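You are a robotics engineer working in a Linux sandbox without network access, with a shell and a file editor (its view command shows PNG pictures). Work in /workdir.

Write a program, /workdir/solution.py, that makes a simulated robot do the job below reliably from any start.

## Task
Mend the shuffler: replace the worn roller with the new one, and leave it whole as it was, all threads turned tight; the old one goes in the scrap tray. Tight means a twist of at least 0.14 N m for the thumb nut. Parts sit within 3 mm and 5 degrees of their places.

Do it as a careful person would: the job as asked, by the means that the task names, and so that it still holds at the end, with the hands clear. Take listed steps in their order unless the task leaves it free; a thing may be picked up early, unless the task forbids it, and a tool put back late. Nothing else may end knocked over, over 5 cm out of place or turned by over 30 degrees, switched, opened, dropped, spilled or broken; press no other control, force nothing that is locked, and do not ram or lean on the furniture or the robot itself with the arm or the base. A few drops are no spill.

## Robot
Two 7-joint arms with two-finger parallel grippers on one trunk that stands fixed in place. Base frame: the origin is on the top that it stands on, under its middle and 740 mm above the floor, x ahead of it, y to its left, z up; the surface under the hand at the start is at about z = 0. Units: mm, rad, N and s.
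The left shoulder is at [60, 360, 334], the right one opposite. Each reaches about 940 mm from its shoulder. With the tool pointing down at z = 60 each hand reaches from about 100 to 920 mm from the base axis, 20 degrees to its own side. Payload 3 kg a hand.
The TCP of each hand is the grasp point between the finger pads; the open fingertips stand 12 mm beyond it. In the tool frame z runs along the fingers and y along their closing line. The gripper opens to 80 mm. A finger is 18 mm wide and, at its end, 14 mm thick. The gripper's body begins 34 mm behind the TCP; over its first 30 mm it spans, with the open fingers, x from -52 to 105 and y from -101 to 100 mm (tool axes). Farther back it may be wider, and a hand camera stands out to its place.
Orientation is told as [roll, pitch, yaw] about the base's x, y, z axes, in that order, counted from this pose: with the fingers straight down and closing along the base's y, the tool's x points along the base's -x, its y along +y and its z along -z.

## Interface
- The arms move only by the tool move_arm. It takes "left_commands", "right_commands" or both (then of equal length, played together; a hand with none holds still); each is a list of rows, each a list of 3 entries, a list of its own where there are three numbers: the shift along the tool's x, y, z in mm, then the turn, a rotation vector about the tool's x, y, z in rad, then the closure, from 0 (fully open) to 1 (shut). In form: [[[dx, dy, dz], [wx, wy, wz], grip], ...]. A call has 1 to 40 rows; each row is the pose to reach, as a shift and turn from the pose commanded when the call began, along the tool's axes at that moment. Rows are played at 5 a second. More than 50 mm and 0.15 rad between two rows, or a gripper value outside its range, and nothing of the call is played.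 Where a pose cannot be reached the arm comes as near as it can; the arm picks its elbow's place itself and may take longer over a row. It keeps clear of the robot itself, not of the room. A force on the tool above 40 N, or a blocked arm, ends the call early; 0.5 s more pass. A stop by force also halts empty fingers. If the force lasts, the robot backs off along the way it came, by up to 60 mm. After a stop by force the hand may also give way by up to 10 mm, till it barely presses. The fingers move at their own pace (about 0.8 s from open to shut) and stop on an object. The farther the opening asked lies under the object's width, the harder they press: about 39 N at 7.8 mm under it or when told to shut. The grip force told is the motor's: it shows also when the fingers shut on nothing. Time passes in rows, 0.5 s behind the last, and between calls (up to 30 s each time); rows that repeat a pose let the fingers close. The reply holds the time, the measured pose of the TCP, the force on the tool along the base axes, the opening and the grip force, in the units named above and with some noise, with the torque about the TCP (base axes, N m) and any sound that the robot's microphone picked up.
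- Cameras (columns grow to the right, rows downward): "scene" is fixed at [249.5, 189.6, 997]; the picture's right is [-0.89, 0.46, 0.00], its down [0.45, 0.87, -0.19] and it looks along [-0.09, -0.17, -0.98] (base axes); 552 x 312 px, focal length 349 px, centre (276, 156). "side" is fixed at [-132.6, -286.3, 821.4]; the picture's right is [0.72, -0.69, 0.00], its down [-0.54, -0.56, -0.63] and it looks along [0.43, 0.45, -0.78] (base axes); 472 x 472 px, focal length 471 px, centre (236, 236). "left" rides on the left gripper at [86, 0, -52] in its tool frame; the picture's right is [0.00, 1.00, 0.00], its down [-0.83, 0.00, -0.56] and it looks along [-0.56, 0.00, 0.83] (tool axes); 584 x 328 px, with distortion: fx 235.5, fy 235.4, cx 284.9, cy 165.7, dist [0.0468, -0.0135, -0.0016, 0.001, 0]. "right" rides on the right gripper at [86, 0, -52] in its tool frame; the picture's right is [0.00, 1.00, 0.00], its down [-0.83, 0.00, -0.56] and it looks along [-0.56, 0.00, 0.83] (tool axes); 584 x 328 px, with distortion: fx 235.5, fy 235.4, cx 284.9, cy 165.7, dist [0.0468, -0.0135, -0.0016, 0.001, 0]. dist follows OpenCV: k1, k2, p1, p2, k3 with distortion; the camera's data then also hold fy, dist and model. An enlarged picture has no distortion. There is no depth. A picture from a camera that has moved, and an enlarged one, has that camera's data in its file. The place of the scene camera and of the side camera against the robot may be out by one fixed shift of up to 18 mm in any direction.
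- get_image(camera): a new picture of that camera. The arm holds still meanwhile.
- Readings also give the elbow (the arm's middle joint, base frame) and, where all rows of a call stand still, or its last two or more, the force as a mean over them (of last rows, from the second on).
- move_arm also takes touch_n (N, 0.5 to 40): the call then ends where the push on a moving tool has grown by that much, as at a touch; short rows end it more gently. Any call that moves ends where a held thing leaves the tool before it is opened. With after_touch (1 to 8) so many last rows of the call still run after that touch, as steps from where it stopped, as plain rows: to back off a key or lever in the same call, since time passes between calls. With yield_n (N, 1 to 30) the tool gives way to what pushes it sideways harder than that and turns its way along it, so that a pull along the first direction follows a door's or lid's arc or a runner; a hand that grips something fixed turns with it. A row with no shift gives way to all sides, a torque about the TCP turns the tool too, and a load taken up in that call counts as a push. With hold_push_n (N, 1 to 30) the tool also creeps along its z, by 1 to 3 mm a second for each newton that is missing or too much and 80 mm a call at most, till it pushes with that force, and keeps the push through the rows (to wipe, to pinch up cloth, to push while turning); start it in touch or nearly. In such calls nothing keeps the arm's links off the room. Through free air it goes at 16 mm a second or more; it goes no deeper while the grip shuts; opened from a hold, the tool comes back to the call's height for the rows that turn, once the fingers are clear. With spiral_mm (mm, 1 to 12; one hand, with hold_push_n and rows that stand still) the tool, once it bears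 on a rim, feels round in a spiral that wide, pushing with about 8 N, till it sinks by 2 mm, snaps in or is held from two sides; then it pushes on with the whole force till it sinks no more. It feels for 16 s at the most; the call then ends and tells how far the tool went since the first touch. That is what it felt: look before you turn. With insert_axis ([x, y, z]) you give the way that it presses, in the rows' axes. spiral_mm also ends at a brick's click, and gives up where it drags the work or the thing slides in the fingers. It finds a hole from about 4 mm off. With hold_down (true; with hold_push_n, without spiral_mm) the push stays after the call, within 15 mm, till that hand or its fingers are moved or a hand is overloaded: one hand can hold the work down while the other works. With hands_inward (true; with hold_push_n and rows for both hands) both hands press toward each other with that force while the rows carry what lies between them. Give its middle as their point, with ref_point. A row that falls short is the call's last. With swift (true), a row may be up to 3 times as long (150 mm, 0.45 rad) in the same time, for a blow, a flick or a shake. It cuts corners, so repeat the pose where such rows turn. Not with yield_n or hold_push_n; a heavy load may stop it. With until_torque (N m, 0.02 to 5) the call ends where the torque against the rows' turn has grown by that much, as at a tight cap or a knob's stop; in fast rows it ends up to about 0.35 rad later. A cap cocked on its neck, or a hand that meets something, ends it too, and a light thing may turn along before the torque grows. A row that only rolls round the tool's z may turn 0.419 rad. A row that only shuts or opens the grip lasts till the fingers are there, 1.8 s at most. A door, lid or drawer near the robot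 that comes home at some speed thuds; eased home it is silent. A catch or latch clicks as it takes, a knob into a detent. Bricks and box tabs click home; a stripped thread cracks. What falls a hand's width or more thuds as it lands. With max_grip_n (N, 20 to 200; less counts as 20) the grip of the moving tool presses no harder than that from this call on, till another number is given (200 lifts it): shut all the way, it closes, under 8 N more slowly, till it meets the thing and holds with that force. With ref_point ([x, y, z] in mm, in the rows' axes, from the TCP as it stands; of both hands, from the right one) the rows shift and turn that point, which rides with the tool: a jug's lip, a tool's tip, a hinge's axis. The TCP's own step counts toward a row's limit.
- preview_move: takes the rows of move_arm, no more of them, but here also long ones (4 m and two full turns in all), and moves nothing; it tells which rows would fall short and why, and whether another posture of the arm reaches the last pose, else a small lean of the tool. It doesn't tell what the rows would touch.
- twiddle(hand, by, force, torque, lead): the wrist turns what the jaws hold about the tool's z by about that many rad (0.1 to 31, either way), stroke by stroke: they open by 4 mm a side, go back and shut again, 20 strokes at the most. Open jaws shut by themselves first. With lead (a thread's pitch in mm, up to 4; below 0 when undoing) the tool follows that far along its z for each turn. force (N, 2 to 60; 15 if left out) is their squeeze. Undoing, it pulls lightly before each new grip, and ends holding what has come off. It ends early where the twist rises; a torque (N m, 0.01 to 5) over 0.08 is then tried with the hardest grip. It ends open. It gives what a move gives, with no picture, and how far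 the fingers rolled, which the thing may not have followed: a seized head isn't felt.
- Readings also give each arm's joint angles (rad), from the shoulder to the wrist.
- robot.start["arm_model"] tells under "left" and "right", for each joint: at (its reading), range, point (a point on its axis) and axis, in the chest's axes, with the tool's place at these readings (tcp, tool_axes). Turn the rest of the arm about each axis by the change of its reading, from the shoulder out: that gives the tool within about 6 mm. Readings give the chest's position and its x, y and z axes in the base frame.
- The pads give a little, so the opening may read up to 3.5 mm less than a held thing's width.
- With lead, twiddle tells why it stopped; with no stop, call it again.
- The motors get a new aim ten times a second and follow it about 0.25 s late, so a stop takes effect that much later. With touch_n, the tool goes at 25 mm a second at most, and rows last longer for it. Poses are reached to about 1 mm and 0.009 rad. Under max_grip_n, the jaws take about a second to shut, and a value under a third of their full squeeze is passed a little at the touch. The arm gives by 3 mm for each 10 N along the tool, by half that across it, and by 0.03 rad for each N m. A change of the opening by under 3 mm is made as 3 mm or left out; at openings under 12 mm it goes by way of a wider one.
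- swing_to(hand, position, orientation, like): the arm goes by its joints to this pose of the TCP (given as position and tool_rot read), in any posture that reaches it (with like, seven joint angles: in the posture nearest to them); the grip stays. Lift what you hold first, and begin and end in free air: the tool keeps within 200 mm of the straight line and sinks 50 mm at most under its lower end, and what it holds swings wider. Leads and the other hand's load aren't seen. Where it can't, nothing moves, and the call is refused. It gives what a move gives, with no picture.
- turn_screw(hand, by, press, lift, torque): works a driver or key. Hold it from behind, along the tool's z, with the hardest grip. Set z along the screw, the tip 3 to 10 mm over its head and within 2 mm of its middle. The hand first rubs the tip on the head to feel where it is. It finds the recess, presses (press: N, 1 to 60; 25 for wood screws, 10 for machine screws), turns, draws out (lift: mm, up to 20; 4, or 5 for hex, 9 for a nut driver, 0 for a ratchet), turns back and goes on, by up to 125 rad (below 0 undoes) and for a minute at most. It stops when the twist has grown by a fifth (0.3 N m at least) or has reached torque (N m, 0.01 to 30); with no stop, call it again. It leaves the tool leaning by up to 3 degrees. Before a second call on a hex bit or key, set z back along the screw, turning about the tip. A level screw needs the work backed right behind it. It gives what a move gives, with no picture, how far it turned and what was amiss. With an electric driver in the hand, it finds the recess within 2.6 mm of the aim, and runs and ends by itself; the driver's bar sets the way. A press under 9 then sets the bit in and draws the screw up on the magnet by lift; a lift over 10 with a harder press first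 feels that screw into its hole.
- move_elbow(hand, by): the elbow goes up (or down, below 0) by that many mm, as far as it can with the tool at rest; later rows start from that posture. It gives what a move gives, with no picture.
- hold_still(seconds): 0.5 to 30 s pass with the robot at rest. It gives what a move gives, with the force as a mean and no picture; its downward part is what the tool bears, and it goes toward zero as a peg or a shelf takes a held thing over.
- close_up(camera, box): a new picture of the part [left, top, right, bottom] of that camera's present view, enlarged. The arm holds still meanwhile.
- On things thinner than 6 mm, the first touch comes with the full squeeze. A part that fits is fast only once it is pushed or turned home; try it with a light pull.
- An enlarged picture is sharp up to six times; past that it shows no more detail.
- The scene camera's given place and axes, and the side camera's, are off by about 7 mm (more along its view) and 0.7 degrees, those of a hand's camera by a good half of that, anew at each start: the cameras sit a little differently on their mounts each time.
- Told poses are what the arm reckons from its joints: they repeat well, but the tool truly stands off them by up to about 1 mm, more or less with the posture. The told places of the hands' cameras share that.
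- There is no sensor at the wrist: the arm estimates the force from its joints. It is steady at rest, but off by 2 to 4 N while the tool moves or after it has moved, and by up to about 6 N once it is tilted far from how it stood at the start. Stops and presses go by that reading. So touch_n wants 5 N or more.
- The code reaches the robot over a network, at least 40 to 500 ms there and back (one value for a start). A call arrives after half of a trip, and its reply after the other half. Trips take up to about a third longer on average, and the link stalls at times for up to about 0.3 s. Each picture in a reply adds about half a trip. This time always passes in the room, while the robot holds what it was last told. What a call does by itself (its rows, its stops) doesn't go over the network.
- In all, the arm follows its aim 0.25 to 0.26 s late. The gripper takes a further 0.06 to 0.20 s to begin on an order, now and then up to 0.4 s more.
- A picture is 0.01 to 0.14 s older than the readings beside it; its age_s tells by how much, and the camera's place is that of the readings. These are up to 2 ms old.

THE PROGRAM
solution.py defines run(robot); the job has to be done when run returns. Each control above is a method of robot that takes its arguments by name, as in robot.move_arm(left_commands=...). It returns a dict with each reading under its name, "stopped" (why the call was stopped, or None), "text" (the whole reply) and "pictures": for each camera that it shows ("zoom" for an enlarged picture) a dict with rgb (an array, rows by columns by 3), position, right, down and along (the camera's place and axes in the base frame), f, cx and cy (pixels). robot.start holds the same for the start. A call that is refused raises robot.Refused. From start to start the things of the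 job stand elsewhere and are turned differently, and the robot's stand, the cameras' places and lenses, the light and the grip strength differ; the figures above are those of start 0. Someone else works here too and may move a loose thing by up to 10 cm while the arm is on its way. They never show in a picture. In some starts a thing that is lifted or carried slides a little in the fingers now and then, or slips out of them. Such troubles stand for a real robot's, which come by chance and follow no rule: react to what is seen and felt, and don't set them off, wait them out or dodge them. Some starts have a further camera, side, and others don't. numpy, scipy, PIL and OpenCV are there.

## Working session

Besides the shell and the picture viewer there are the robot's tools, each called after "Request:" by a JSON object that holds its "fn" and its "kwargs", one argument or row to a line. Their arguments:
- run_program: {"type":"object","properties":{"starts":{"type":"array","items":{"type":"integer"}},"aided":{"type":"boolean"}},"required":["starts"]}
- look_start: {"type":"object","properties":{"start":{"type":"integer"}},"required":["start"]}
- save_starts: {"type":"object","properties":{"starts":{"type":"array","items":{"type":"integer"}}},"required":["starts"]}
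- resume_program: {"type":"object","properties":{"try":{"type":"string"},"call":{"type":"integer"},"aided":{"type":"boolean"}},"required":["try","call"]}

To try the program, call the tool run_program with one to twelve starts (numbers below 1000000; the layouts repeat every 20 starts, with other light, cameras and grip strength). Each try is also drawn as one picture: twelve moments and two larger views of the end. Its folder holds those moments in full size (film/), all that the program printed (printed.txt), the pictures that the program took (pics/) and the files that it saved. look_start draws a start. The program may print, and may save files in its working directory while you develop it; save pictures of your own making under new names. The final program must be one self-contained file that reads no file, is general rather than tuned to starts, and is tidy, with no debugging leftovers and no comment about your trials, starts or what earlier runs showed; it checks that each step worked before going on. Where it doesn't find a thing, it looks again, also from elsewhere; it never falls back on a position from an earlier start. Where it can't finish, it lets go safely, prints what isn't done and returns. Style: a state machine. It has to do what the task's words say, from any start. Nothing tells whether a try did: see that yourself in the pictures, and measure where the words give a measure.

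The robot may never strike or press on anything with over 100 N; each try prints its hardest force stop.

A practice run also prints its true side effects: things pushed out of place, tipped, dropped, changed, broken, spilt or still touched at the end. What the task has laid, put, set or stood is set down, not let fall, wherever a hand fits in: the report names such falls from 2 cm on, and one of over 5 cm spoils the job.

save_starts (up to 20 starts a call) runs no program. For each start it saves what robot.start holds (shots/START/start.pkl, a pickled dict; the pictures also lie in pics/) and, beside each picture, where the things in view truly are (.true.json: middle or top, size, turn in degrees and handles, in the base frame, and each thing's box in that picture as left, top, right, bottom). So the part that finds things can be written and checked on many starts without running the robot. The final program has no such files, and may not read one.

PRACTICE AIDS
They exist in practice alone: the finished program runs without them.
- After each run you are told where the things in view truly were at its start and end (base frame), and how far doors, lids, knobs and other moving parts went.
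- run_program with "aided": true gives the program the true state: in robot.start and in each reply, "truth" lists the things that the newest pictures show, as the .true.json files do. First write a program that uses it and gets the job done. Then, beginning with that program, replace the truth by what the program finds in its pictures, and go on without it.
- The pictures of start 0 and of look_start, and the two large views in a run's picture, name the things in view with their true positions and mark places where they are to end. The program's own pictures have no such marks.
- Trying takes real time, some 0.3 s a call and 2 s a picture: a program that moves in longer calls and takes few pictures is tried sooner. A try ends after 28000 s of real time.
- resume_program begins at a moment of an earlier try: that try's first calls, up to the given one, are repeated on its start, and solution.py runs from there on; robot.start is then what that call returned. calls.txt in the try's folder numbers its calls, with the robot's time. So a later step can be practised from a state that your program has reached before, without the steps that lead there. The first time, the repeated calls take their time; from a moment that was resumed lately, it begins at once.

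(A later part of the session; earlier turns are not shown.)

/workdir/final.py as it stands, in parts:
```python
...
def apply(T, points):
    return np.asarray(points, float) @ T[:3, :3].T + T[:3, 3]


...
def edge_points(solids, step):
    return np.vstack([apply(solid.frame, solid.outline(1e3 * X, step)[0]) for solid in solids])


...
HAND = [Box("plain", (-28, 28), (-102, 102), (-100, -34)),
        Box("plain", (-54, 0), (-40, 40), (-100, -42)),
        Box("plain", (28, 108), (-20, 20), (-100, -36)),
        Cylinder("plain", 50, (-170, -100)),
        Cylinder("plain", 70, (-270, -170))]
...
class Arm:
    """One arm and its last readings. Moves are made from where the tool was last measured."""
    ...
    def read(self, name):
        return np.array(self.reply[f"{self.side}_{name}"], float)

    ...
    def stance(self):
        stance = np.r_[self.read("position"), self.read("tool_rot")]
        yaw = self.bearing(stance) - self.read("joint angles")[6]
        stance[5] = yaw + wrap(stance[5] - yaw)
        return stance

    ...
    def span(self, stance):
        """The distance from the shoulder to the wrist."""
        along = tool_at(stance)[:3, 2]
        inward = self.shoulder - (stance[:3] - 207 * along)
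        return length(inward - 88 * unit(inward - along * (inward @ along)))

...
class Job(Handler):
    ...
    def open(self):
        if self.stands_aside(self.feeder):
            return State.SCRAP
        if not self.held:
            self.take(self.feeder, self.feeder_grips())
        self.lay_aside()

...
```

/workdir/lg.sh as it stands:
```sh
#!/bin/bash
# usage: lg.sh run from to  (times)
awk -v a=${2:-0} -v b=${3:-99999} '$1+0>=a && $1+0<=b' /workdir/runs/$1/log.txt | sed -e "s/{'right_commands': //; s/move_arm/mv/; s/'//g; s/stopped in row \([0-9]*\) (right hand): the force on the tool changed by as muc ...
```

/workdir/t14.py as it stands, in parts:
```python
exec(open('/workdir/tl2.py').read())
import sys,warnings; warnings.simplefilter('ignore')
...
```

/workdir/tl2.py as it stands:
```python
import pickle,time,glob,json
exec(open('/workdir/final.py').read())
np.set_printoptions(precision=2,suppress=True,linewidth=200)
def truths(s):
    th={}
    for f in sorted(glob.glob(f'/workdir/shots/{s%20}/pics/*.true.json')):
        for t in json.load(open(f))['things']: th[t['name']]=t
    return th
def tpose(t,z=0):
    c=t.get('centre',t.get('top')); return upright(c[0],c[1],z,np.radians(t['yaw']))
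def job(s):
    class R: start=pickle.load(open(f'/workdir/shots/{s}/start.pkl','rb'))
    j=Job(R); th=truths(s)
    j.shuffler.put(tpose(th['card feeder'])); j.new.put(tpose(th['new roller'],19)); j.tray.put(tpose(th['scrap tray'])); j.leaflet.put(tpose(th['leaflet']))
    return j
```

Request:
{"fn": "run_program", "kwargs": {
  "starts": [200001,200022,200009,200032,200014,200037,26,38,36,27,35,23],
  "aided": true
}}

```text
start 200001: the program ran to its end; ended at 7 s after 2 calls; force stops 0; side effects: none; picture: runs/020_start200001/film.png
truly, at the start (base frame, mm): card shuffler middle [174.0, 101.0, 46.0], turned -91.0 degrees; card feeder middle [175.0, 147.0, 90.0], turned -91.0 degrees; feed roller middle [175.0, 172.0, 69.0], turned -91.0 degrees; new roller middle [265.0, 297.0, 19.0], turned -82.0 degrees; thumb nut middle [117.0, 149.0, 91.0], turned -91.0 degrees; thumb nut middle [233.0, 147.0, 91.0], turned -91.0 degrees; worn roller middle [174.0, 122.0, 69.0], turned -91.0 degrees; scrap tray top [205.0, -200.0, 4.0], turned -90.0 degrees; leaflet middle [493.0, 184.0, 133.0], turned -76.0 degrees; roller rest middle [265.0, 298.0, 11.0], turned -82.0 degrees
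truly, at the end (base frame, mm): card shuffler middle [174.0, 101.0, 46.0], turned -91.0 degrees; card feeder middle [175.0, 147.0, 90.0], turned -91.0 degrees; feed roller middle [175.0, 172.0, 69.0], turned -91.0 degrees; new roller middle [265.0, 297.0, 19.0], turned -82.0 degrees; thumb nut middle [117.0, 149.0, 91.0], turned -91.0 degrees; thumb nut middle [233.0, 147.0, 91.0], turned -91.0 degrees; worn roller middle [174.0, 122.0, 69.0], turned -91.0 degrees; scrap tray top [205.0, -200.0, 4.0], turned -90.0 degrees; leaflet middle [493.0, 184.0, 133.0], turned -76.0 degrees
While finding the things: there is no clear way there.
While finding the things: there is no clear way there.
While finding the things: there is no clear way there.
While finding the things: there is no clear way there.
While finding the things: there is no clear way there.
While finding the things: there is no clear way there.
While finding the things: there is no clear way there.
While finding the things: there is no clear way there.
While finding the things: there is no clear way there.
While finding the things: there is no clear way there.
While finding the things: there is no clear way there.
While finding the things: there is no clear way there.
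While finding the things: there is no clear way there.
While finding the things: there is no clear way there.
While finding the things: there is no clear way there.
While finding the things: there is no clear way there.
Not done: finding the things; measuring the shuffler; taking off the thumb nuts; taking off the card feeder; putting the worn roller in the scrap tray; fitting the new roller; putting the card feeder back; screwing the thumb nuts tight; checking the work.

start 200022: the program ran to its end; ended at 7 s after 2 calls; force stops 0; side effects: none; picture: runs/020_start200022/film.png
truly, at the start (base frame, mm): card shuffler middle [389.0, 54.0, 46.0], turned -114.0 degrees; card feeder middle [408.0, 96.0, 90.0], turned -114.0 degrees; feed roller middle [418.0, 119.0, 69.0], turned -114.0 degrees; new roller middle [391.0, 243.0, 19.0], turned -103.0 degrees; thumb nut middle [355.0, 121.0, 91.0], turned -114.0 degrees; thumb nut middle [461.0, 73.0, 91.0], turned -114.0 degrees; worn roller middle [398.0, 73.0, 69.0], turned -114.0 degrees; scrap tray top [305.0, -200.0, 4.0], turned -90.0 degrees; leaflet middle [660.0, -31.0, 133.0], turned -90.0 degrees; roller rest middle [391.0, 244.0, 11.0], turned -103.0 degrees
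truly, at the end (base frame, mm): card shuffler middle [389.0, 54.0, 46.0], turned -114.0 degrees; card feeder middle [408.0, 96.0, 90.0], turned -114.0 degrees; feed roller middle [418.0, 119.0, 69.0], turned -114.0 degrees; new roller middle [391.0, 243.0, 19.0], turned -103.0 degrees; thumb nut middle [355.0, 121.0, 91.0], turned -114.0 degrees; thumb nut middle [461.0, 73.0, 91.0], turned -114.0 degrees; worn roller middle [398.0, 73.0, 69.0], turned -114.0 degrees; scrap tray top [305.0, -200.0, 4.0], turned -90.0 degrees; leaflet middle [660.0, -31.0, 133.0], turned -90.0 degrees
While finding the things: there is no clear way there.
While finding the things: there is no clear way there.
While finding the things: there is no clear way there.
While finding the things: there is no clear way there.
While finding the things: there is no clear way there.
While finding the things: there is no clear way there.
While finding the things: there is no clear way there.
While finding the things: there is no clear way there.
While finding the things: there is no clear way there.
While finding the things: there is no clear way there.
While finding the things: there is no clear way there.
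While finding the things: there is no clear way there.
While finding the things: there is no clear way there.
While finding the things: there is no clear way there.
While finding the things: there is no clear way there.
While finding the things: there is no clear way there.
Not done: finding the things; measuring the shuffler; taking off the thumb nuts; taking off the card feeder; putting the worn roller in the scrap tray; fitting the new roller; putting the card feeder back; screwing the thumb nuts tight; checking the work.

start 200009: the program ran to its end; ended at 640 s after 312 calls; force stops 0; side effects: none; picture: runs/020_start200009/film.png
truly, at the start (base frame, mm): card shuffler middle [388.0, 4.0, 46.0], turned -121.0 degrees; card feeder middle [412.0, 44.0, 90.0], turned -121.0 degrees; feed roller middle [425.0, 65.0, 69.0], turned -121.0 degrees; new roller middle [312.0, 256.0, 19.0], turned -83.0 degrees; thumb nut middle [363.0, 75.0, 91.0], turned -121.0 degrees; thumb nut middle [462.0, 14.0, 91.0], turned -121.0 degrees; worn roller middle [399.0, 23.0, 69.0], turned -121.0 degrees; scrap tray top [305.0, -250.0, 4.0], turned -90.0 degrees; leaflet middle [638.0, 34.0, 133.0], turned -96.0 degrees; scrap tray middle [305.0, -250.0, 13.0], turned -90.0 degrees; roller rest middle [312.0, 257.0, 11.0], turned -83.0 degrees
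truly, at the end (base frame, mm): card shuffler middle [386.0, 4.0, 46.0], turned -120.0 degrees; card feeder middle [409.0, 44.0, 90.0], turned -120.0 degrees; feed roller middle [422.0, 66.0, 69.0], turned -120.0 degrees; new roller middle [312.0, 256.0, 19.0], turned -83.0 degrees; thumb nut middle [263.0, 59.0, 12.0], turned -27.0 degrees; thumb nut middle [460.0, 15.0, 91.0], turned -120.0 degrees; worn roller middle [397.0, 23.0, 69.0], turned -120.0 degrees; scrap tray top [305.0, -250.0, 4.0], turned -90.0 degrees; scrap tray middle [305.0, -250.0, 13.0], turned -90.0 degrees; leaflet middle [638.0, 34.0, 133.0], turned -96.0 degrees
While taking off the thumb nuts: the thumb nut slipped out of the fingers.
stands after round 0
While taking off the thumb nuts: the thumb nut slipped out of the fingers.
stands after round 1
While taking off the thumb nuts: the thumb nut slipped out of the fingers.
stands after round 2
While taking off the thumb nuts: the thumb nut slipped out of the fingers.
stands after round 3
The shuffler is mended.

start 200032: the program ran to its end; ended at 2234 s after 1226 calls; force stops 1, the hardest at 40 N; side effects: none; picture: runs/020_start200032/film.png
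truly, at the start (base frame, mm): card shuffler middle [220.0, 149.0, 46.0], turned -18.0 degrees; card feeder middle [176.0, 163.0, 90.0], turned -18.0 degrees; feed roller middle [152.0, 171.0, 69.0], turned -18.0 degrees; new roller middle [344.0, 323.0, 19.0], turned -85.0 degrees; thumb nut middle [157.0, 108.0, 91.0], turned -18.0 degrees; thumb nut middle [193.0, 219.0, 91.0], turned -18.0 degrees; worn roller middle [199.0, 156.0, 69.0], turned -18.0 degrees; scrap tray top [305.0, -150.0, 4.0], turned -90.0 degrees; leaflet middle [558.0, 179.0, 133.0], turned -100.0 degrees; roller rest middle [344.0, 324.0, 11.0], turned -85.0 degrees
truly, at the end (base frame, mm): card shuffler middle [219.0, 149.0, 46.0], turned -18.0 degrees; card feeder middle [175.0, 163.0, 90.0], turned -18.0 degrees; feed roller middle [151.0, 171.0, 69.0], turned -18.0 degrees; new roller middle [344.0, 323.0, 19.0], turned -85.0 degrees; thumb nut middle [157.0, 108.0, 91.0], turned -18.0 degrees; thumb nut middle [280.0, 142.0, 27.0], turned -96.0 degrees; worn roller middle [199.0, 156.0, 69.0], turned -18.0 degrees; scrap tray top [305.0, -150.0, 4.0], turned -90.0 degrees; scrap tray middle [305.0, -150.0, 13.0], turned -90.0 degrees
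While taking off the thumb nuts: the thumb nut slipped out of the fingers.
stands after round 0
While taking off the thumb nuts: the thumb nut slipped out of the fingers.
While seeing how things stand: the thumb nut is not to be seen.
While seeing how things stand: the thumb nut is not to be seen.
While seeing how things stand: the thumb nut is not to be seen.
While seeing how things stand: the thumb nut is not to be seen.
While seeing how things stand: the thumb nut is not to be seen.
While seeing how things stand: the thumb nut is not to be seen.
While seeing how things stand: the thumb nut is not to be seen.
While seeing how things stand: the thumb nut is not to be seen.
While seeing how things stand: the thumb nut is not to be seen.
While seeing how things stand: the thumb nut is not to be seen.
While seeing how things stand: the thumb nut is not to be seen.
While seeing how things stand: the thumb nut is not to be seen.
While seeing how things stand: the thumb nut is not to be seen.
While seeing how things stand: the thumb nut is not to be seen.
While seeing how things stand: the thumb nut is not to be seen.
While seeing how things stand: the thumb nut is not to be seen.
Not done: taking off the thumb nuts; taking off the card feeder; putting the worn roller in the scrap tray; fitting the new roller; putting the card feeder back; screwing the thumb nuts tight; checking the work.

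start 200014: the program ran to its end; ended at 7 s after 2 calls; force stops 0; side effects: none; picture: runs/020_start200014/film.png
truly, at the start (base frame, mm): card shuffler middle [349.0, 133.0, 46.0], turned -109.0 degrees; card feeder middle [365.0, 176.0, 90.0], turned -109.0 degrees; feed roller middle [373.0, 200.0, 69.0], turned -109.0 degrees; new roller middle [375.0, 320.0, 19.0], turned -110.0 degrees; thumb nut middle [310.0, 196.0, 91.0], turned -109.0 degrees; thumb nut middle [420.0, 158.0, 91.0], turned -109.0 degrees; worn roller middle [356.0, 153.0, 69.0], turned -109.0 degrees; scrap tray top [305.0, -150.0, 4.0], turned -90.0 degrees; leaflet middle [602.0, 237.0, 133.0], turned -101.0 degrees; roller rest middle [375.0, 321.0, 11.0], turned -110.0 degrees
truly, at the end (base frame, mm): card shuffler middle [349.0, 133.0, 46.0], turned -109.0 degrees; card feeder middle [365.0, 176.0, 90.0], turned -109.0 degrees; feed roller middle [373.0, 200.0, 69.0], turned -109.0 degrees; new roller middle [375.0, 320.0, 19.0], turned -110.0 degrees; thumb nut middle [310.0, 196.0, 91.0], turned -109.0 degrees; thumb nut middle [420.0, 158.0, 91.0], turned -109.0 degrees; worn roller middle [356.0, 153.0, 69.0], turned -109.0 degrees; scrap tray top [305.0, -150.0, 4.0], turned -90.0 degrees; leaflet middle [602.0, 237.0, 133.0], turned -101.0 degrees
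While finding the things: there is no clear way there.
While finding the things: there is no clear way there.
While finding the things: there is no clear way there.
While finding the things: there is no clear way there.
While finding the things: there is no clear way there.
While finding the things: there is no clear way there.
While finding the things: there is no clear way there.
While finding the things: there is no clear way there.
While finding the things: there is no clear way there.
While finding the things: there is no clear way there.
While finding the things: there is no clear way there.
While finding the things: there is no clear way there.
While finding the things: there is no clear way there.
While finding the things: there is no clear way there.
While finding the things: there is no clear way there.
While finding the things: there is no clear way there.
Not done: finding the things; measuring the shuffler; taking off the thumb nuts; taking off the card feeder; putting the worn roller in the scrap tray; fitting the new roller; putting the card feeder back; screwing the thumb nuts tight; checking the work.

start 200037: the program ran to its end; ended at 1866 s after 801 calls; force stops 0; side effects: none; picture: runs/020_start200037/film.png
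truly, at the start (base frame, mm): card shuffler middle [286.0, 81.0, 46.0], turned -82.0 degrees; card feeder middle [279.0, 127.0, 90.0], turned -82.0 degrees; feed roller middle [276.0, 152.0, 69.0], turned -82.0 degrees; new roller middle [232.0, 259.0, 19.0], turned -125.0 degrees; thumb nut middle [222.0, 120.0, 91.0], turned -82.0 degrees; thumb nut middle [337.0, 136.0, 91.0], turned -82.0 degrees; worn roller middle [283.0, 103.0, 69.0], turned -82.0 degrees; scrap tray top [205.0, -200.0, 4.0], turned -90.0 degrees; leaflet middle [545.0, -39.0, 133.0], turned -93.0 degrees
truly, at the end (base frame, mm): card shuffler middle [283.0, 79.0, 46.0], turned -80.0 degrees; card feeder middle [276.0, 125.0, 90.0], turned -80.0 degrees; feed roller middle [271.0, 150.0, 69.0], turned -80.0 degrees; new roller middle [232.0, 259.0, 19.0], turned -125.0 degrees; thumb nut middle [381.0, -158.0, 12.0], turned 164.0 degrees; thumb nut middle [343.0, 15.0, 27.0], turned -90.0 degrees; worn roller middle [280.0, 100.0, 69.0], turned -80.0 degrees; scrap tray top [205.0, -200.0, 4.0], turned -90.0 degrees; leaflet middle [543.0, -38.0, 133.0], turned -93.0 degrees; scrap tray middle [205.0, -200.0, 13.0], turned -90.0 degrees
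While taking off the thumb nuts: the thumb nut slipped out of the fingers.
While taking off the thumb nuts: the thumb nut does not lie as it did.
stands after round 0
While taking off the thumb nuts: the thumb nut slipped out of the fingers.
While taking off the thumb nuts: the thumb nut does not lie as it did.
While taking off the thumb nuts: the thumb nut slipped out of the fingers.
While taking off the thumb nuts: the fingers did not get the thumb nut.
While taking off the thumb nuts: a thumb nut does not stand upright yet.
stands after round 1
While taking off the thumb nuts: the thumb nut slipped out of the fingers.
stands after round 2
While taking off the thumb nuts: the thumb nut slipped out of the fingers.
While taking off the thumb nuts: the thumb nut does not lie as it did.
While taking off the thumb nuts: the thumb nut slipped out of the fingers.
stands after round 3
The shuffler is mended.

start 26: the program ran to its end; ended at 1332 s after 495 calls; force stops 0; side effects: none; picture: runs/020_start26/film.png
truly, at the start (base frame, mm): card shuffler middle [236.0, 104.0, 46.0], turned -94.0 degrees; card feeder middle [239.0, 150.0, 90.0], turned -94.0 degrees; feed roller middle [241.0, 175.0, 69.0], turned -94.0 degrees; new roller middle [253.0, 306.0, 19.0], turned -73.0 degrees; thumb nut middle [181.0, 155.0, 91.0], turned -94.0 degrees; thumb nut middle [297.0, 146.0, 91.0], turned -94.0 degrees; worn roller middle [237.0, 125.0, 69.0], turned -94.0 degrees; scrap tray top [205.0, -200.0, 4.0], turned -90.0 degrees; leaflet middle [479.0, 87.0, 133.0], turned -94.0 degrees; roller rest middle [253.0, 306.0, 11.0], turned -73.0 degrees
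truly, at the end (base frame, mm): card shuffler middle [234.0, 101.0, 46.0], turned -93.0 degrees; card feeder middle [237.0, 148.0, 90.0], turned -92.0 degrees; feed roller middle [237.0, 173.0, 69.0], turned -93.0 degrees; new roller middle [235.0, 124.0, 69.0], turned -93.0 degrees; thumb nut middle [178.0, 151.0, 91.0], turned -120.0 degrees; thumb nut middle [294.0, 146.0, 91.0], turned -116.0 degrees; worn roller middle [200.0, -187.0, 15.0], turned -39.0 degrees; scrap tray top [205.0, -200.0, 4.0], turned -90.0 degrees; leaflet middle [479.0, 87.0, 133.0], turned -94.0 degrees; scrap tray middle [205.0, -200.0, 13.0], turned -90.0 degrees
While putting the worn roller in the scrap tray: the scrap tray is not where it was.
The shuffler is mended.

start 38: the program ran to its end; ended at 2012 s after 980 calls; force stops 0; side effects: none; picture: runs/020_start38/film.png
truly, at the start (base frame, mm): card shuffler middle [308.0, 166.0, 46.0], turned -118.0 degrees; card feeder middle [330.0, 207.0, 90.0], turned -118.0 degrees; feed roller middle [342.0, 229.0, 69.0], turned -118.0 degrees; new roller middle [194.0, 418.0, 19.0], turned -118.0 degrees; thumb nut middle [279.0, 235.0, 91.0], turned -118.0 degrees; thumb nut middle [381.0, 180.0, 91.0], turned -118.0 degrees; worn roller middle [318.0, 185.0, 69.0], turned -118.0 degrees; scrap tray top [305.0, -50.0, 4.0], turned -90.0 degrees; leaflet middle [585.0, 95.0, 133.0], turned -105.0 degrees; scrap tray middle [305.0, -50.0, 13.0], turned -90.0 degrees; roller rest middle [194.0, 418.0, 11.0], turned -118.0 degrees
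truly, at the end (base frame, mm): card shuffler middle [304.0, 165.0, 46.0], turned -117.0 degrees; card feeder middle [325.0, 205.0, 90.0], turned -117.0 degrees; feed roller middle [336.0, 229.0, 69.0], turned -117.0 degrees; new roller middle [314.0, 185.0, 69.0], turned 63.0 degrees; thumb nut middle [271.0, 103.0, 26.0], turned 159.0 degrees; thumb nut middle [273.0, 233.0, 91.0], turned -150.0 degrees; worn roller middle [304.0, -50.0, 15.0], turned -128.0 degrees; scrap tray top [305.0, -50.0, 4.0], turned -90.0 degrees; scrap tray middle [305.0, -50.0, 13.0], turned -90.0 degrees; leaflet middle [585.0, 95.0, 133.0], turned -105.0 degrees
While taking off the thumb nuts: the thumb nut slipped out of the fingers.
While seeing how things stand: the thumb nut is not to be seen.
While taking off the thumb nuts: the thumb nut slipped out of the fingers.
While fitting the new roller: the arm stopped on its way: the arm fell short.
While screwing the thumb nuts tight: the thumb nut does not lie as it did.
The shuffler is mended.

start 36: the program ran to its end; ended at 7 s after 2 calls; force stops 0; side effects: none; picture: runs/020_start36/film.png
truly, at the start (base frame, mm): card shuffler middle [402.0, 170.0, 46.0], turned -117.0 degrees; card feeder middle [423.0, 211.0, 90.0], turned -117.0 degrees; feed roller middle [435.0, 234.0, 69.0], turned -117.0 degrees; new roller middle [171.0, 269.0, 19.0], turned -67.0 degrees; thumb nut middle [372.0, 238.0, 91.0], turned -117.0 degrees; thumb nut middle [475.0, 186.0, 91.0], turned -117.0 degrees; worn roller middle [412.0, 189.0, 69.0], turned -117.0 degrees; scrap tray top [305.0, -100.0, 4.0], turned -90.0 degrees; leaflet middle [645.0, 264.0, 133.0], turned -91.0 degrees; scrap tray middle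 [305.0, -100.0, 13.0], turned -90.0 degrees; roller rest middle [170.0, 270.0, 11.0], turned -67.0 degrees
truly, at the end (base frame, mm): card shuffler middle [402.0, 170.0, 46.0], turned -117.0 degrees; card feeder middle [423.0, 211.0, 90.0], turned -117.0 degrees; feed roller middle [435.0, 234.0, 69.0], turned -117.0 degrees; new roller middle [171.0, 269.0, 19.0], turned -67.0 degrees; thumb nut middle [372.0, 238.0, 91.0], turned -117.0 degrees; thumb nut middle [475.0, 186.0, 91.0], turned -117.0 degrees; worn roller middle [412.0, 189.0, 69.0], turned -117.0 degrees; scrap tray top [305.0, -100.0, 4.0], turned -90.0 degrees; leaflet middle [645.0, 264.0, 133.0], turned -91.0 degrees
While finding the things: there is no clear way there.
While finding the things: there is no clear way there.
While finding the things: there is no clear way there.
While finding the things: there is no clear way there.
While finding the things: there is no clear way there.
While finding the things: there is no clear way there.
While finding the things: there is no clear way there.
While finding the things: there is no clear way there.
While finding the things: there is no clear way there.
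While finding the things: there is no clear way there.
While finding the things: there is no clear way there.
While finding the things: there is no clear way there.
While finding the things: there is no clear way there.
While finding the things: there is no clear way there.
While finding the things: there is no clear way there.
While finding the things: there is no clear way there.
Not done: finding the things; measuring the shuffler; taking off the thumb nuts; taking off the card feeder; putting the worn roller in the scrap tray; fitting the new roller; putting the card feeder back; screwing the thumb nuts tight; checking the work.

start 27: the program ran to its end; ended at 1438 s after 527 calls; force stops 0; side effects: none; picture: runs/020_start27/film.png
truly, at the start (base frame, mm): card shuffler middle [293.0, 104.0, 46.0], turned -68.0 degrees; card feeder middle [275.0, 147.0, 90.0], turned -68.0 degrees; feed roller middle [266.0, 171.0, 69.0], turned -68.0 degrees; new roller middle [107.0, 204.0, 19.0], turned -78.0 degrees; thumb nut middle [221.0, 126.0, 91.0], turned -68.0 degrees; thumb nut middle [329.0, 169.0, 91.0], turned -68.0 degrees; worn roller middle [285.0, 124.0, 69.0], turned -68.0 degrees; scrap tray top [255.0, -150.0, 4.0], turned -90.0 degrees; leaflet middle [516.0, 84.0, 133.0], turned -89.0 degrees
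truly, at the end (base frame, mm): card shuffler middle [291.0, 101.0, 46.0], turned -66.0 degrees; card feeder middle [273.0, 144.0, 90.0], turned -66.0 degrees; feed roller middle [262.0, 167.0, 69.0], turned -66.0 degrees; new roller middle [282.0, 122.0, 69.0], turned 114.0 degrees; thumb nut middle [219.0, 121.0, 91.0], turned -77.0 degrees; thumb nut middle [325.0, 168.0, 91.0], turned -77.0 degrees; worn roller middle [254.0, -132.0, 15.0], turned 93.0 degrees; scrap tray top [255.0, -150.0, 4.0], turned -90.0 degrees; leaflet middle [516.0, 84.0, 133.0], turned -89.0 degrees; scrap tray middle [255.0, -150.0, 13.0], turned -90.0 degrees
While fitting the new roller: the new roller has to be taken another way.
While fitting the new roller: the new roller is not where it was.
The shuffler is mended.

start 35: the program ran to its end; ended at 7 s after 2 calls; force stops 0; side effects: none; picture: runs/020_start35/film.png
truly, at the start (base frame, mm): card shuffler middle [328.0, 75.0, 46.0], turned -73.0 degrees; card feeder middle [314.0, 119.0, 90.0], turned -73.0 degrees; feed roller middle [307.0, 143.0, 69.0], turned -73.0 degrees; new roller middle [193.0, 294.0, 19.0], turned -92.0 degrees; thumb nut middle [259.0, 103.0, 91.0], turned -73.0 degrees; thumb nut middle [370.0, 137.0, 91.0], turned -73.0 degrees; worn roller middle [321.0, 96.0, 69.0], turned -73.0 degrees; scrap tray top [305.0, -150.0, 4.0], turned -90.0 degrees; leaflet middle [586.0, 136.0, 133.0], turned -97.0 degrees; scrap tray middle [305.0, -150.0, 13.0], turned -90.0 degrees
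truly, at the end (base frame, mm): card shuffler middle [328.0, 75.0, 46.0], turned -73.0 degrees; card feeder middle [314.0, 119.0, 90.0], turned -73.0 degrees; feed roller middle [307.0, 143.0, 69.0], turned -73.0 degrees; new roller middle [193.0, 294.0, 19.0], turned -92.0 degrees; thumb nut middle [259.0, 103.0, 91.0], turned -73.0 degrees; thumb nut middle [370.0, 137.0, 91.0], turned -73.0 degrees; worn roller middle [321.0, 96.0, 69.0], turned -73.0 degrees; scrap tray top [305.0, -150.0, 4.0], turned -90.0 degrees; leaflet middle [586.0, 136.0, 133.0], turned -97.0 degrees
While finding the things: there is no clear way there.
While finding the things: there is no clear way there.
While finding the things: there is no clear way there.
While finding the things: there is no clear way there.
While finding the things: there is no clear way there.
While finding the things: there is no clear way there.
While finding the things: there is no clear way there.
While finding the things: there is no clear way there.
While finding the things: there is no clear way there.
While finding the things: there is no clear way there.
While finding the things: there is no clear way there.
While finding the things: there is no clear way there.
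While finding the things: there is no clear way there.
While finding the things: there is no clear way there.
While finding the things: there is no clear way there.
While finding the things: there is no clear way there.
Not done: finding the things; measuring the shuffler; taking off the thumb nuts; taking off the card feeder; putting the worn roller in the scrap tray; fitting the new roller; putting the card feeder back; screwing the thumb nuts tight; checking the work.

start 23: the program ran to its end; ended at 7 s after 2 calls; force stops 0; side effects: none; picture: runs/020_start23/film.png
truly, at the start (base frame, mm): card shuffler middle [228.0, 97.0, 46.0], turned -141.0 degrees; card feeder middle [264.0, 126.0, 90.0], turned -141.0 degrees; feed roller middle [283.0, 142.0, 69.0], turned -141.0 degrees; new roller middle [216.0, 288.0, 19.0], turned -70.0 degrees; thumb nut middle [228.0, 172.0, 91.0], turned -141.0 degrees; thumb nut middle [301.0, 82.0, 91.0], turned -141.0 degrees; worn roller middle [244.0, 111.0, 69.0], turned -141.0 degrees; scrap tray top [255.0, -200.0, 4.0], turned -90.0 degrees; leaflet middle [598.0, 137.0, 133.0], turned -92.0 degrees
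truly, at the end (base frame, mm): card shuffler middle [228.0, 97.0, 46.0], turned -141.0 degrees; card feeder middle [264.0, 126.0, 90.0], turned -141.0 degrees; feed roller middle [283.0, 142.0, 69.0], turned -141.0 degrees; new roller middle [216.0, 288.0, 19.0], turned -70.0 degrees; thumb nut middle [228.0, 172.0, 91.0], turned -141.0 degrees; thumb nut middle [301.0, 82.0, 91.0], turned -141.0 degrees; worn roller middle [244.0, 111.0, 69.0], turned -141.0 degrees; scrap tray top [255.0, -200.0, 4.0], turned -90.0 degrees; leaflet middle [598.0, 137.0, 133.0], turned -92.0 degrees
While finding the things: there is no clear way there.
While finding the things: there is no clear way there.
While finding the things: there is no clear way there.
While finding the things: there is no clear way there.
While finding the things: there is no clear way there.
While finding the things: there is no clear way there.
While finding the things: there is no clear way there.
While finding the things: there is no clear way there.
While finding the things: there is no clear way there.
While finding the things: there is no clear way there.
While finding the things: there is no clear way there.
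While finding the things: there is no clear way there.
While finding the things: there is no clear way there.
While finding the things: there is no clear way there.
While finding the things: there is no clear way there.
While finding the things: there is no clear way there.
Not done: finding the things; measuring the shuffler; taking off the thumb nuts; taking off the card feeder; putting the worn roller in the scrap tray; fitting the new roller; putting the card feeder back; screwing the thumb nuts tight; checking the work.
```

```bash
cd /workdir; cat > t17.py <<'E'
exec(open('/workdir/tl2.py').read())
for s in range(20):
    j=job(s); st=j.arm.stance; h=apply(j.arm.place,edge_points(HAND,12))
    print(s,st[:3],'hand max x %.0f'%h[:,0].max(),'span %.0f'%j.arm.span(st),'leaflet max x %.0f'%apply(j.leaflet.place,j.leaflet.cloud)[:,0].max(), Arm(j.robot,'left').stance[:3])
E
python3 t17.py; for r in 200001 200022 200014 36 35 23; do sed -n 4p runs/020_start$r/log.txt | cut -c1-120; done
```

```text
0 [484.3  32.6 367.1] hand max x 554 span 546 leaflet max x 656 [417.2 385.4 346.1]
1 [550.8  45.3 314.5] hand max x 621 span 580 leaflet max x 636 [472.9 476.6 293.8]
2 [ 508.8 -175.8  280.3] hand max x 579 span 426 leaflet max x 756 [505.5 300.4 292.6]
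3 [521.1  -7.8 316. ] hand max x 591 span 527 leaflet max x 701 [456.8 428.3 358.2]
4 [671.9 -56.1 276.9] hand max x 742 span 614 leaflet max x 725 [458.8 490.7 324.2]
5 [658.1 -44.2 315.9] hand max x 728 span 618 leaflet max x 661 [434.  353.5 325.5]
6 [484.3 -28.4 345.8] hand max x 554 span 501 leaflet max x 589 [489.1 460.5 284.4]
7 [522.3 -92.4 363.7] hand max x 593 span 506 leaflet max x 616 [523.1 385.  301.8]
8 [558.5 -44.5 345.1] hand max x 628 span 547 leaflet max x 730 [470.8 463.4 303.4]
9 [ 574.2 -248.9  367. ] hand max x 644 span 499 leaflet max x 755 [565.2 283.6 325.1]
10 [ 634.8 -170.9  328.7] hand max x 705 span 555 leaflet max x 688 [567.3 359.6 270.4]
11 [ 502.6 -201.2  294.2] hand max x 573 span 418 leaflet max x 710 [525.1 268.6 262.6]
12 [558.2  43.  346.1] hand max x 628 span 595 leaflet max x 688 [454.5 494.7 362.8]
13 [ 506.6 -141.   352.8] hand max x 577 span 468 leaflet max x 704 [455.  326.3 304.4]
14 [633.2  -0.8 341.5] hand max x 703 span 626 leaflet max x 735 [462.3 436.1 354.9]
15 [538.6 -87.9 350.7] hand max x 609 span 514 leaflet max x 706 [539.3 350.7 292. ]
16 [520.5 -33.4 350.8] hand max x 591 span 527 leaflet max x 745 [457.1 448.2 295.7]
17 [ 615.7 -161.9  352.7] hand max x 686 span 551 leaflet max x 652 [439.3 328.7 365.7]
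18 [558.2  71.9 352.5] hand max x 628 span 614 leaflet max x 731 [390.9 518.4 291.7]
19 [ 589.8 -187.3  354.4] hand max x 660 span 521 leaflet max x 672 [511.4 230.2 352.1]
    6.8    #2 move_arm {'right_commands': 3} -> [607.3, 26.2, 400.4] [0.0, 0.0, 0.0] F [-1.0, 0.0, 1.3] w 80.0 0.1 el [2
    7.2    #2 move_arm {'right_commands': 2} -> [667.5, -152.2, 400.1] [0.0, -0.002, 0.002] F [1.7, -0.1, 0.9] w 80.1 0.
    7.0    #2 move_arm {'right_commands': 4} -> [616.5, -8.2, 399.9] [0.0, 0.0, 0.0] F [2.9, 1.6, -1.6] w 80.0 0.0 el [2
    7.0    #2 move_arm {'right_commands': 4} -> [616.4, 5.8, 400.4] [0.0, 0.0, 0.002] F [0.0, 0.3, 0.3] w 79.9 0.0 el [2
    7.1    #2 move_arm {'right_commands': 4} -> [657.4, -153.1, 400.1] [0.0, 0.0, 0.002] F [1.7, 1.0, -0.1] w 79.9 0.1 e
    6.7    #2 move_arm {'right_commands': 4} -> [672.0, -42.5, 400.2] [0.0, 0.0, 0.002] F [-1.8, -0.4, -0.8] w 80.1 0.0 
```

```bash
cd /workdir; ./lg.sh 020_start38 0 99999 250 | grep -E "==|!!|located|truth.*nut|search" | sed 's/truth.*\(thumb nut [^;]*; thumb nut [^;]*\).*/T \1/; s/truth.*\(thumb nut [^;]*\).*/T \1/' | grep -v "search" | cut -c1-150 | awk '{k=$0; sub(/^ *[0-9.]+ /,"",k); if(k!=p)print; p=k}' | head -120
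```

```text
 0.0 == PARK
 7.0 == SURVEY
 12.5 T thumb nut [279, 235, 91] -118/0; thumb nut [381, 180, 91] -118/0
 24.2 == CALIBRATE
 57.7 == UNSCREW
 57.7 == REACH_ROUND thumb nut
 266.1 T thumb nut [278, 234, 146] 60/0; thumb nut [380, 181, 91] -118/0
 266.1 == LAY
 272.2 !! lay Retry(the thumb nut slipped out of the fingers)
 272.2 !! unscrew Retry(the thumb nut slipped out of the fingers)
 272.2 == RECOVER
 276.1 T thumb nut [303, 167, 91] 46/0
 286.1 == LOCATE thumb nut
 303.8 T thumb nut [308, 160, 89] -6/74
 334.3 == FIND thumb nut
 379.1 T thumb nut [273, 104, 26] 158/74
 415.6 == FIND thumb nut
 526.8 !! locate Retry(the thumb nut is not to be seen)
 526.8 located thumb nut [354.9 195.5 79.2 0. 0. -42.4] None centre [354.9 195.5 91.1] tilt 0 0.27 0.27 0.26 0.29 0.26 0.31 0.51 0.51 0.28 0.27 0.28 0
 526.8 !! recover Retry(the thumb nut is not to be seen)
 526.8 == RECOVER
 545.5 == LOCATE thumb nut
 584.5 == FIND thumb nut
 624.3 located thumb nut [379.3 180.5 79.2 0.4 -0. -93.3] None centre [379.2 180.5 91.1] tilt 0 0.30 0.21 0.30 0.21 0.20 0.22 0.21 0.23 0.22 0.28 0.42
 624.3 == UNSCREW
 624.3 == REACH_ROUND thumb nut
 838.5 T thumb nut [272, 104, 26] 157/74; thumb nut [380, 180, 146] 58/0
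 838.5 == LAY
 856.1 T thumb nut [419, -140, 52] -149/2
 869.4 T thumb nut [421, -138, 12] -149/0
 869.4 == UNSCREW
 869.4 == REACH_ROUND thumb nut
 898.4 !! unscrew Retry(the thumb nut slipped out of the fingers)
 898.4 == RECOVER
 912.5 == LOCATE thumb nut
 990.8 located thumb nut [ 419.2 -138. 0. 0. 0. 51.8] 0.0 centre [ 419.2 -138. 11.9] tilt 0 0.95
 990.8 == UNSCREW
 990.8 == OPEN
 990.8 == REACH_ROUND card feeder
 1021.8 == LAY
 1045.5 == OPEN
 1045.5 == SCRAP
 1063.2 == REACH_ROUND worn roller
 1094.2 == LAY scrap tray
 1113.4 == SCRAP
 1124.5 == FIT_ROLLER
 1135.2 == REACH_ROUND new roller
 1217.8 == SEAT shuffler
 1245.6 !! fit_roller Retry(the arm stopped on its way: the arm fell short)
 1245.6 == RECOVER
 1249.1 == FIT_ROLLER
 1265.9 == CLOSE
 1275.3 == REACH_ROUND card feeder
 1308.4 == SEAT shuffler
 1331.1 == CLOSE
 1345.5 == SCREW
 1362.2 == REACH_ROUND thumb nut
 1398.6 == SEAT shuffler
 1399.8 T thumb nut [420, -138, 56] -149/0
 1407.5 T thumb nut [275, 234, 128] -132/3
 1582.4 T thumb nut [272, 103, 26] 158/74; thumb nut [275, 233, 91] -145/0
 1588.2 == SCREW
 1597.8 == REACH_ROUND thumb nut
 1606.2 !! reach_round Retry(the thumb nut does not lie as it did)
 1606.2 !! screw Retry(the thumb nut does not lie as it did)
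 1606.2 == RECOVER
 1625.2 == LOCATE thumb nut
 1677.9 == FIND thumb nut
 1813.1 located thumb nut [274.6 233.2 78.6 -0.4 0. 63. ] None centre [274.6 233.2 90.5] tilt 0 0.00 0.00 0.00 0.00 0.00 0.00 0.00 0.00 0.00 0.00 0.00
 1813.1 == SCREW
 1813.1 == REACH_ROUND thumb nut
 1980.2 T thumb nut [271, 103, 26] 159/74; thumb nut [273, 233, 91] -150/0
 1991.2 == SCREW
 1991.2 == INSPECT
```

```bash
cd /workdir; ./lg.sh 020_start38 272 630 200 | grep -v "preview\|move_elbow" | cut -c1-190 | head -90
```

```text
 272.2 #66 mv 35} -> [318.1, 128.7, 129.4] [0.002, -0.004, -1.815] F [-1.4, -0.7, 0.0] w 0.0 25.6 el [204, -234, 597] >> stopped in row 8 (right hand): the held thing left the tool; the comm
 272.2 !! lay Retry(the thumb nut slipped out of the fingers)
 272.2 !! unscrew Retry(the thumb nut slipped out of the fingers)
 272.2 == RECOVER
 273.4 #67 mv 2} -> [318.2, 128.5, 129.8] [0.002, -0.004, -1.817] F [-0.7, -0.4, -1.6] w 0.0 25.5 el [204, -234, 597] 
 274.9 #68 mv 2} -> [318.1, 128.6, 129.7] [0.002, -0.004, -1.817] F [-0.7, -0.4, -1.6] w 40.0 0.1 el [204, -234, 597] 
 276.1 truth thumb nut [303, 167, 91] 46/0
 276.1 fit015 shuffler confirm pics 1 share 0.85 [ 327.9 207.5 0. -0. -0. -117.6] d [-0.11 -0.01 0.01 -0.05 -0.04 0.02] 0.1s
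 276.1 fit016 shuffler confirm pics 1 share 0.84 [ 327.9 207.5 -0. -0.1 -0. -117.6] d [-0.12 -0.01 -0. -0.06 -0.03 0.03] 0.1s
 276.1 fit017 shuffler confirm pics 1 share 0.84 [ 327.9 207.5 0. -0. -0. -117.6] d [-0.13 -0.01 0. -0.05 -0.03 0.02] 0.2s
 279.1 #72 mv 6} -> [317.8, 184.8, 211.9] [0.002, -0.004, -1.815] F [-2.1, -2.2, -0.3] w 40.0 0.1 el [194, -230, 603] 
 280.4 fit018 shuffler confirm pics 1 share 0.94 [ 327.6 207.2 0.1 -0.1 -0.1 -117.7] d [ 0.42 -0.16 0.11 -0.05 -0.13 -0.07] 0.1s
 284.9 #76 mv 15} -> [300.1, 214.3, 212.7] [0.0, -0.004, 2.899] F [-0.9, -1.2, -1.0] w 40.0 0.0 el [173, -204, 598] 
 286.1 fit019 shuffler confirm pics 1 share 0.89 [ 327.7 207.5 0.2 -0. -0. -117.6] d [-0.25 -0.06 0.22 -0.03 -0. 0.04] 0.1s
 286.1 fit020 shuffler confirm pics 2 share 0.92 [ 327.6 207.4 0.2 -0.1 -0. -117.6] d [ 0.06 0.02 0.22 -0.06 -0.04 -0.02] 0.2s
 286.1 == LOCATE thumb nut
 290.4 #80 mv 13} -> [302.3, 143.2, 129.5] [-0.007, -0.251, 2.508] F [-0.3, -1.7, -0.5] w 40.0 0.1 el [188, -223, 601] 
 296.6 #84 mv 18} -> [325.0, 140.5, 114.8] [0.012, -0.005, 0.937] F [-2.5, -4.8, 16.9] w 39.7 0.1 el [154, -187, 595] 
 302.6 #88 mv 16} -> [292.8, 65.5, 86.5] [-0.01, -0.012, -0.636] F [-1.1, -1.2, -0.1] w 40.0 0.1 el [117, -198, 611] 
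 303.8 truth thumb nut [308, 160, 89] -6/74
 303.8 search brass 0.34 [323.3 249.2 0. 0. 0. -54.6] 1.6s
 303.8 search brass 0.34 [ 316.2 227.8 17. 0. 0. -148. ] 1.4s
 303.8 search brass 0.30 [308. 204.5 36. 0. 0. -79.3] 1.1s
 303.8 search brass 0.32 [ 385.3 188.1 55. 0. 0. -162.6] 0.9s
 303.8 search brass 0.37 [289.5 181.9 70. 0. 0. -75.5] 0.6s
 303.8 search brass 0.58 [ 383.5 158. 83. 0. 0. -150.7] 0.6s
 315.6 #92 mv 21} -> [337.3, 108.5, 113.9] [-0.007, -0.147, 1.983] F [-0.9, -1.9, -1.8] w 40.0 0.0 el [179, -224, 605] 
 319.9 #93 mv 18} -> [370.9, 142.1, 113.8] [0.002, -0.253, -2.206] F [-0.9, -0.7, -0.1] w 40.0 0.0 el [251, -203, 548] 
 326.8 #97 mv 21} -> [387.9, 151.0, 90.7] [0.002, -0.253, 2.112] F [-1.4, -1.6, -0.1] w 40.0 0.1 el [228, -202, 564] 
 333.0 #101 mv 18} -> [440.7, 117.0, 101.2] [-0.003, -0.257, 0.543] F [-1.2, -1.4, 0.3] w 40.0 0.0 el [148, -155, 572] 
 334.3 search brass 0.51 [ 75.2 291.1 0. 0. 0. 145.8] 1.2s
 334.3 search brass 0.52 [131.8 255.7 17. 0. 0. -34.2] 1.2s
 334.3 search brass 0.52 [197.3 94.7 36. 0. 0. -89.3] 1.0s
 334.3 search brass 0.34 [213.9 202.5 55. 0. 0. 149.7] 0.8s
 334.3 search brass 0.34 [ 304. 150.1 70. 0. 0. -125.4] 0.7s
 334.3 search brass 0.50 [348. 177.1 83. 0. 0. -48.5] 0.6s
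 334.3 == FIND thumb nut
 345.7 #105 mv 20} -> [336.6, -61.1, 400.2] [0.003, 0.4, 1.298] F [-1.4, 0.1, 0.2] w 40.0 0.2 el [98, -378, 658] 
 346.9 search brass 0.00 None 0.0s
 350.1 #109 mv 9} -> [334.0, 180.9, 399.6] [0.005, 0.4, 1.3] F [-0.9, -1.2, -0.7] w 40.0 0.0 el [120, -150, 577] 
 351.3 search brass 0.58 [393.4 191. 0. 0. 0. -7. ] 0.1s
 358.9 #113 mv 30} -> [455.0, 227.3, 101.0] [-0.002, -0.248, 1.696] F [-0.6, -2.2, 0.5] w 40.0 0.0 el [177, -115, 515] 
 364.9 #117 mv 17} -> [413.3, 192.6, 140.7] [-0.002, -0.005, -3.02] F [-0.3, -2.4, -0.5] w 40.0 0.0 el [171, -150, 558] 
 370.3 #121 mv 13} -> [428.3, 126.8, 100.5] [0.0, -0.244, -2.234] F [-0.6, -1.2, -0.3] w 40.0 0.1 el [210, -159, 544] 
 371.6 search brass 0.41 [259.2 152. 0. 0. 0. 81.3] 0.4s
 371.6 search brass 0.41 [ 79.2 116.9 17. 0. 0. -56.4] 0.5s
 371.6 search brass 0.55 [ 169. 135.3 36. 0. 0. -141.4] 0.5s
 371.6 search brass 0.40 [251.6 155.2 55. 0. 0. 13.5] 0.5s
 371.6 search brass 0.56 [382.7 179.3 70. 0. 0. -57.5] 0.4s
 371.6 search brass 0.39 [385.9 180.8 83. 0. 0. 97.2] 0.4s
 377.8 #125 mv 11} -> [162.8, 126.7, 90.0] [0.005, -0.005, -2.234] F [-1.7, -1.6, -0.5] w 40.0 0.0 el [104, -191, 609] >> heard: thud 
 379.1 truth thumb nut [273, 104, 26] 158/74
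 383.4 #129 mv 15} -> [160.0, 143.0, 90.6] [0.0, -0.005, 2.48] F [-0.6, -1.7, -0.7] w 40.0 0.1 el [73, -178, 604] 
 389.1 #133 mv 15} -> [174.9, 143.3, 91.1] [-0.003, 0.0, 0.911] F [-1.3, -1.5, -1.1] w 40.0 0.1 el [41, -170, 599] 
 390.3 search brass 0.39 [275. 109.7 0. 0. 0. 173.3] 0.7s
 390.3 search brass 0.45 [266. 106.1 17. 0. 0. 89.5] 0.7s
 390.3 search brass 0.23 [259.1 126.7 36. 0. 0. 153.8] 0.6s
 390.3 search brass 0.15 [251.2 145.6 55. 0. 0. 140. ] 0.6s
 390.3 search brass 0.19 [247.4 158.2 70. 0. 0. -96.4] 0.5s
 390.3 search brass 0.18 [ 241.7 170.1 83. 0. 0. -166.4] 0.5s
 396.4 #137 mv 6} -> [273.3, 114.5, 107.0] [-0.003, 0.0, 0.911] F [-2.8, -2.9, 0.2] w 40.0 0.0 el [74, -176, 604] 
 402.0 #141 mv 15} -> [274.6, 100.0, 107.6] [0.002, 0.0, -0.658] F [-0.5, -0.3, 0.2] w 40.0 0.1 el [34, -168, 597] 
 410.2 #146 mv 20} -> [266.5, 99.1, 107.3] [0.005, 0.002, 1.974] F [-0.6, -0.8, -1.0] w 40.0 0.0 el [127, -209, 616] 
 414.3 #147 mv 17} -> [260.6, 96.8, 107.4] [-0.005, 0.0, -2.23] F [-1.9, -1.1, -0.1] w 40.0 0.0 el [153, -225, 616] 
 415.6 search brass 0.45 [ 270.4 97.8 0. 0. 0. -103.3] 0.6s
 415.6 search brass 0.39 [265.8 103.5 17. 0. 0. 77.5] 0.6s
 415.6 search brass 0.24 [256.1 116. 36. 0. 0. -87.6] 0.6s
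 415.6 search brass 0.16 [245.5 122.8 55. 0. 0. -5.4] 0.6s
 415.6 search brass 0.11 [ 234.1 126.9 70. 0. 0. -175.8] 0.5s
 415.6 search brass 0.10 [300.7 144.6 83. 0. 0. -54.9] 0.5s
 415.6 == FIND thumb nut
 431.0 #151 mv 29} -> [331.8, -53.2, 399.7] [-0.002, 0.384, 1.421] F [-1.2, -0.2, -0.6] w 40.0 0.0 el [20, -325, 656] 
 432.3 #152 mv 3} -> [334.8, -60.1, 400.0] [0.002, 0.395, 1.302] F [-2.0, -0.2, -0.3] w 40.0 0.0 el [26, -323, 657] 
 433.8 search brass 0.00 None 0.0s
 436.9 #156 mv 9} -> [335.5, 180.0, 399.4] [0.002, 0.403, 1.3] F [-1.6, -1.7, -0.9] w 40.0 0.0 el [204, -185, 569] 
 438.1 search brass 0.57 [393.7 190.8 0. 0. 0. -95.8] 0.1s
 445.7 #160 mv 30} -> [454.7, 227.3, 101.1] [-0.005, -0.25, 1.696] F [0.2, -1.6, -0.2] w 40.0 0.1 el [301, -209, 493] 
 453.3 #165 mv 17} -> [414.2, 193.1, 141.2] [0.003, -0.002, -3.016] F [-0.4, -1.8, -1.8] w 40.0 0.0 el [241, -195, 550] 
 458.7 #169 mv 13} -> [427.0, 128.0, 100.0] [0.0, -0.251, -2.232] F [0.3, -1.7, -0.4] w 40.0 0.1 el [278, -211, 526] 
 460.0 search brass 0.37 [211. 313.4 0. 0. 0. 144.5] 0.4s
 460.0 search brass 0.29 [ 220.4 305.9 17. 0. 0. -120.7] 0.4s
 460.0 search brass 0.39 [334.8 166. 36. 0. 0. -76.6] 0.4s
 460.0 search brass 0.17 [331.6 321.6 55. 0. 0. 153.1] 0.4s
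 460.0 search brass 0.56 [382.7 179.1 70. 0. 0. 33.6] 0.4s
 460.0 search brass 0.37 [397.3 182.5 83. 0. 0. 14.6] 0.4s
 460.0 == FIND thumb nut
 473.0 #173 mv 31} -> [338.1, -52.6, 399.5] [-0.004, 0.375, 1.403] F [-0.2, -1.0, -1.1] w 40.0 0.1 el [3, -302, 650] 
 474.3 #174 mv 3} -> [335.0, -59.9, 400.4] [0.006, 0.393, 1.311] F [-0.3, -1.0, 0.3] w 40.0 0.0 el [4, -301, 650] 
 475.6 search brass 0.00 None 0.0s
 478.7 #178 mv 9} -> [336.0, 180.2, 398.1] [-0.005, 0.41, 1.295] F [-0.6, -1.9, -2.6] w 40.0 0.1 el [221, -188, 560] 
```

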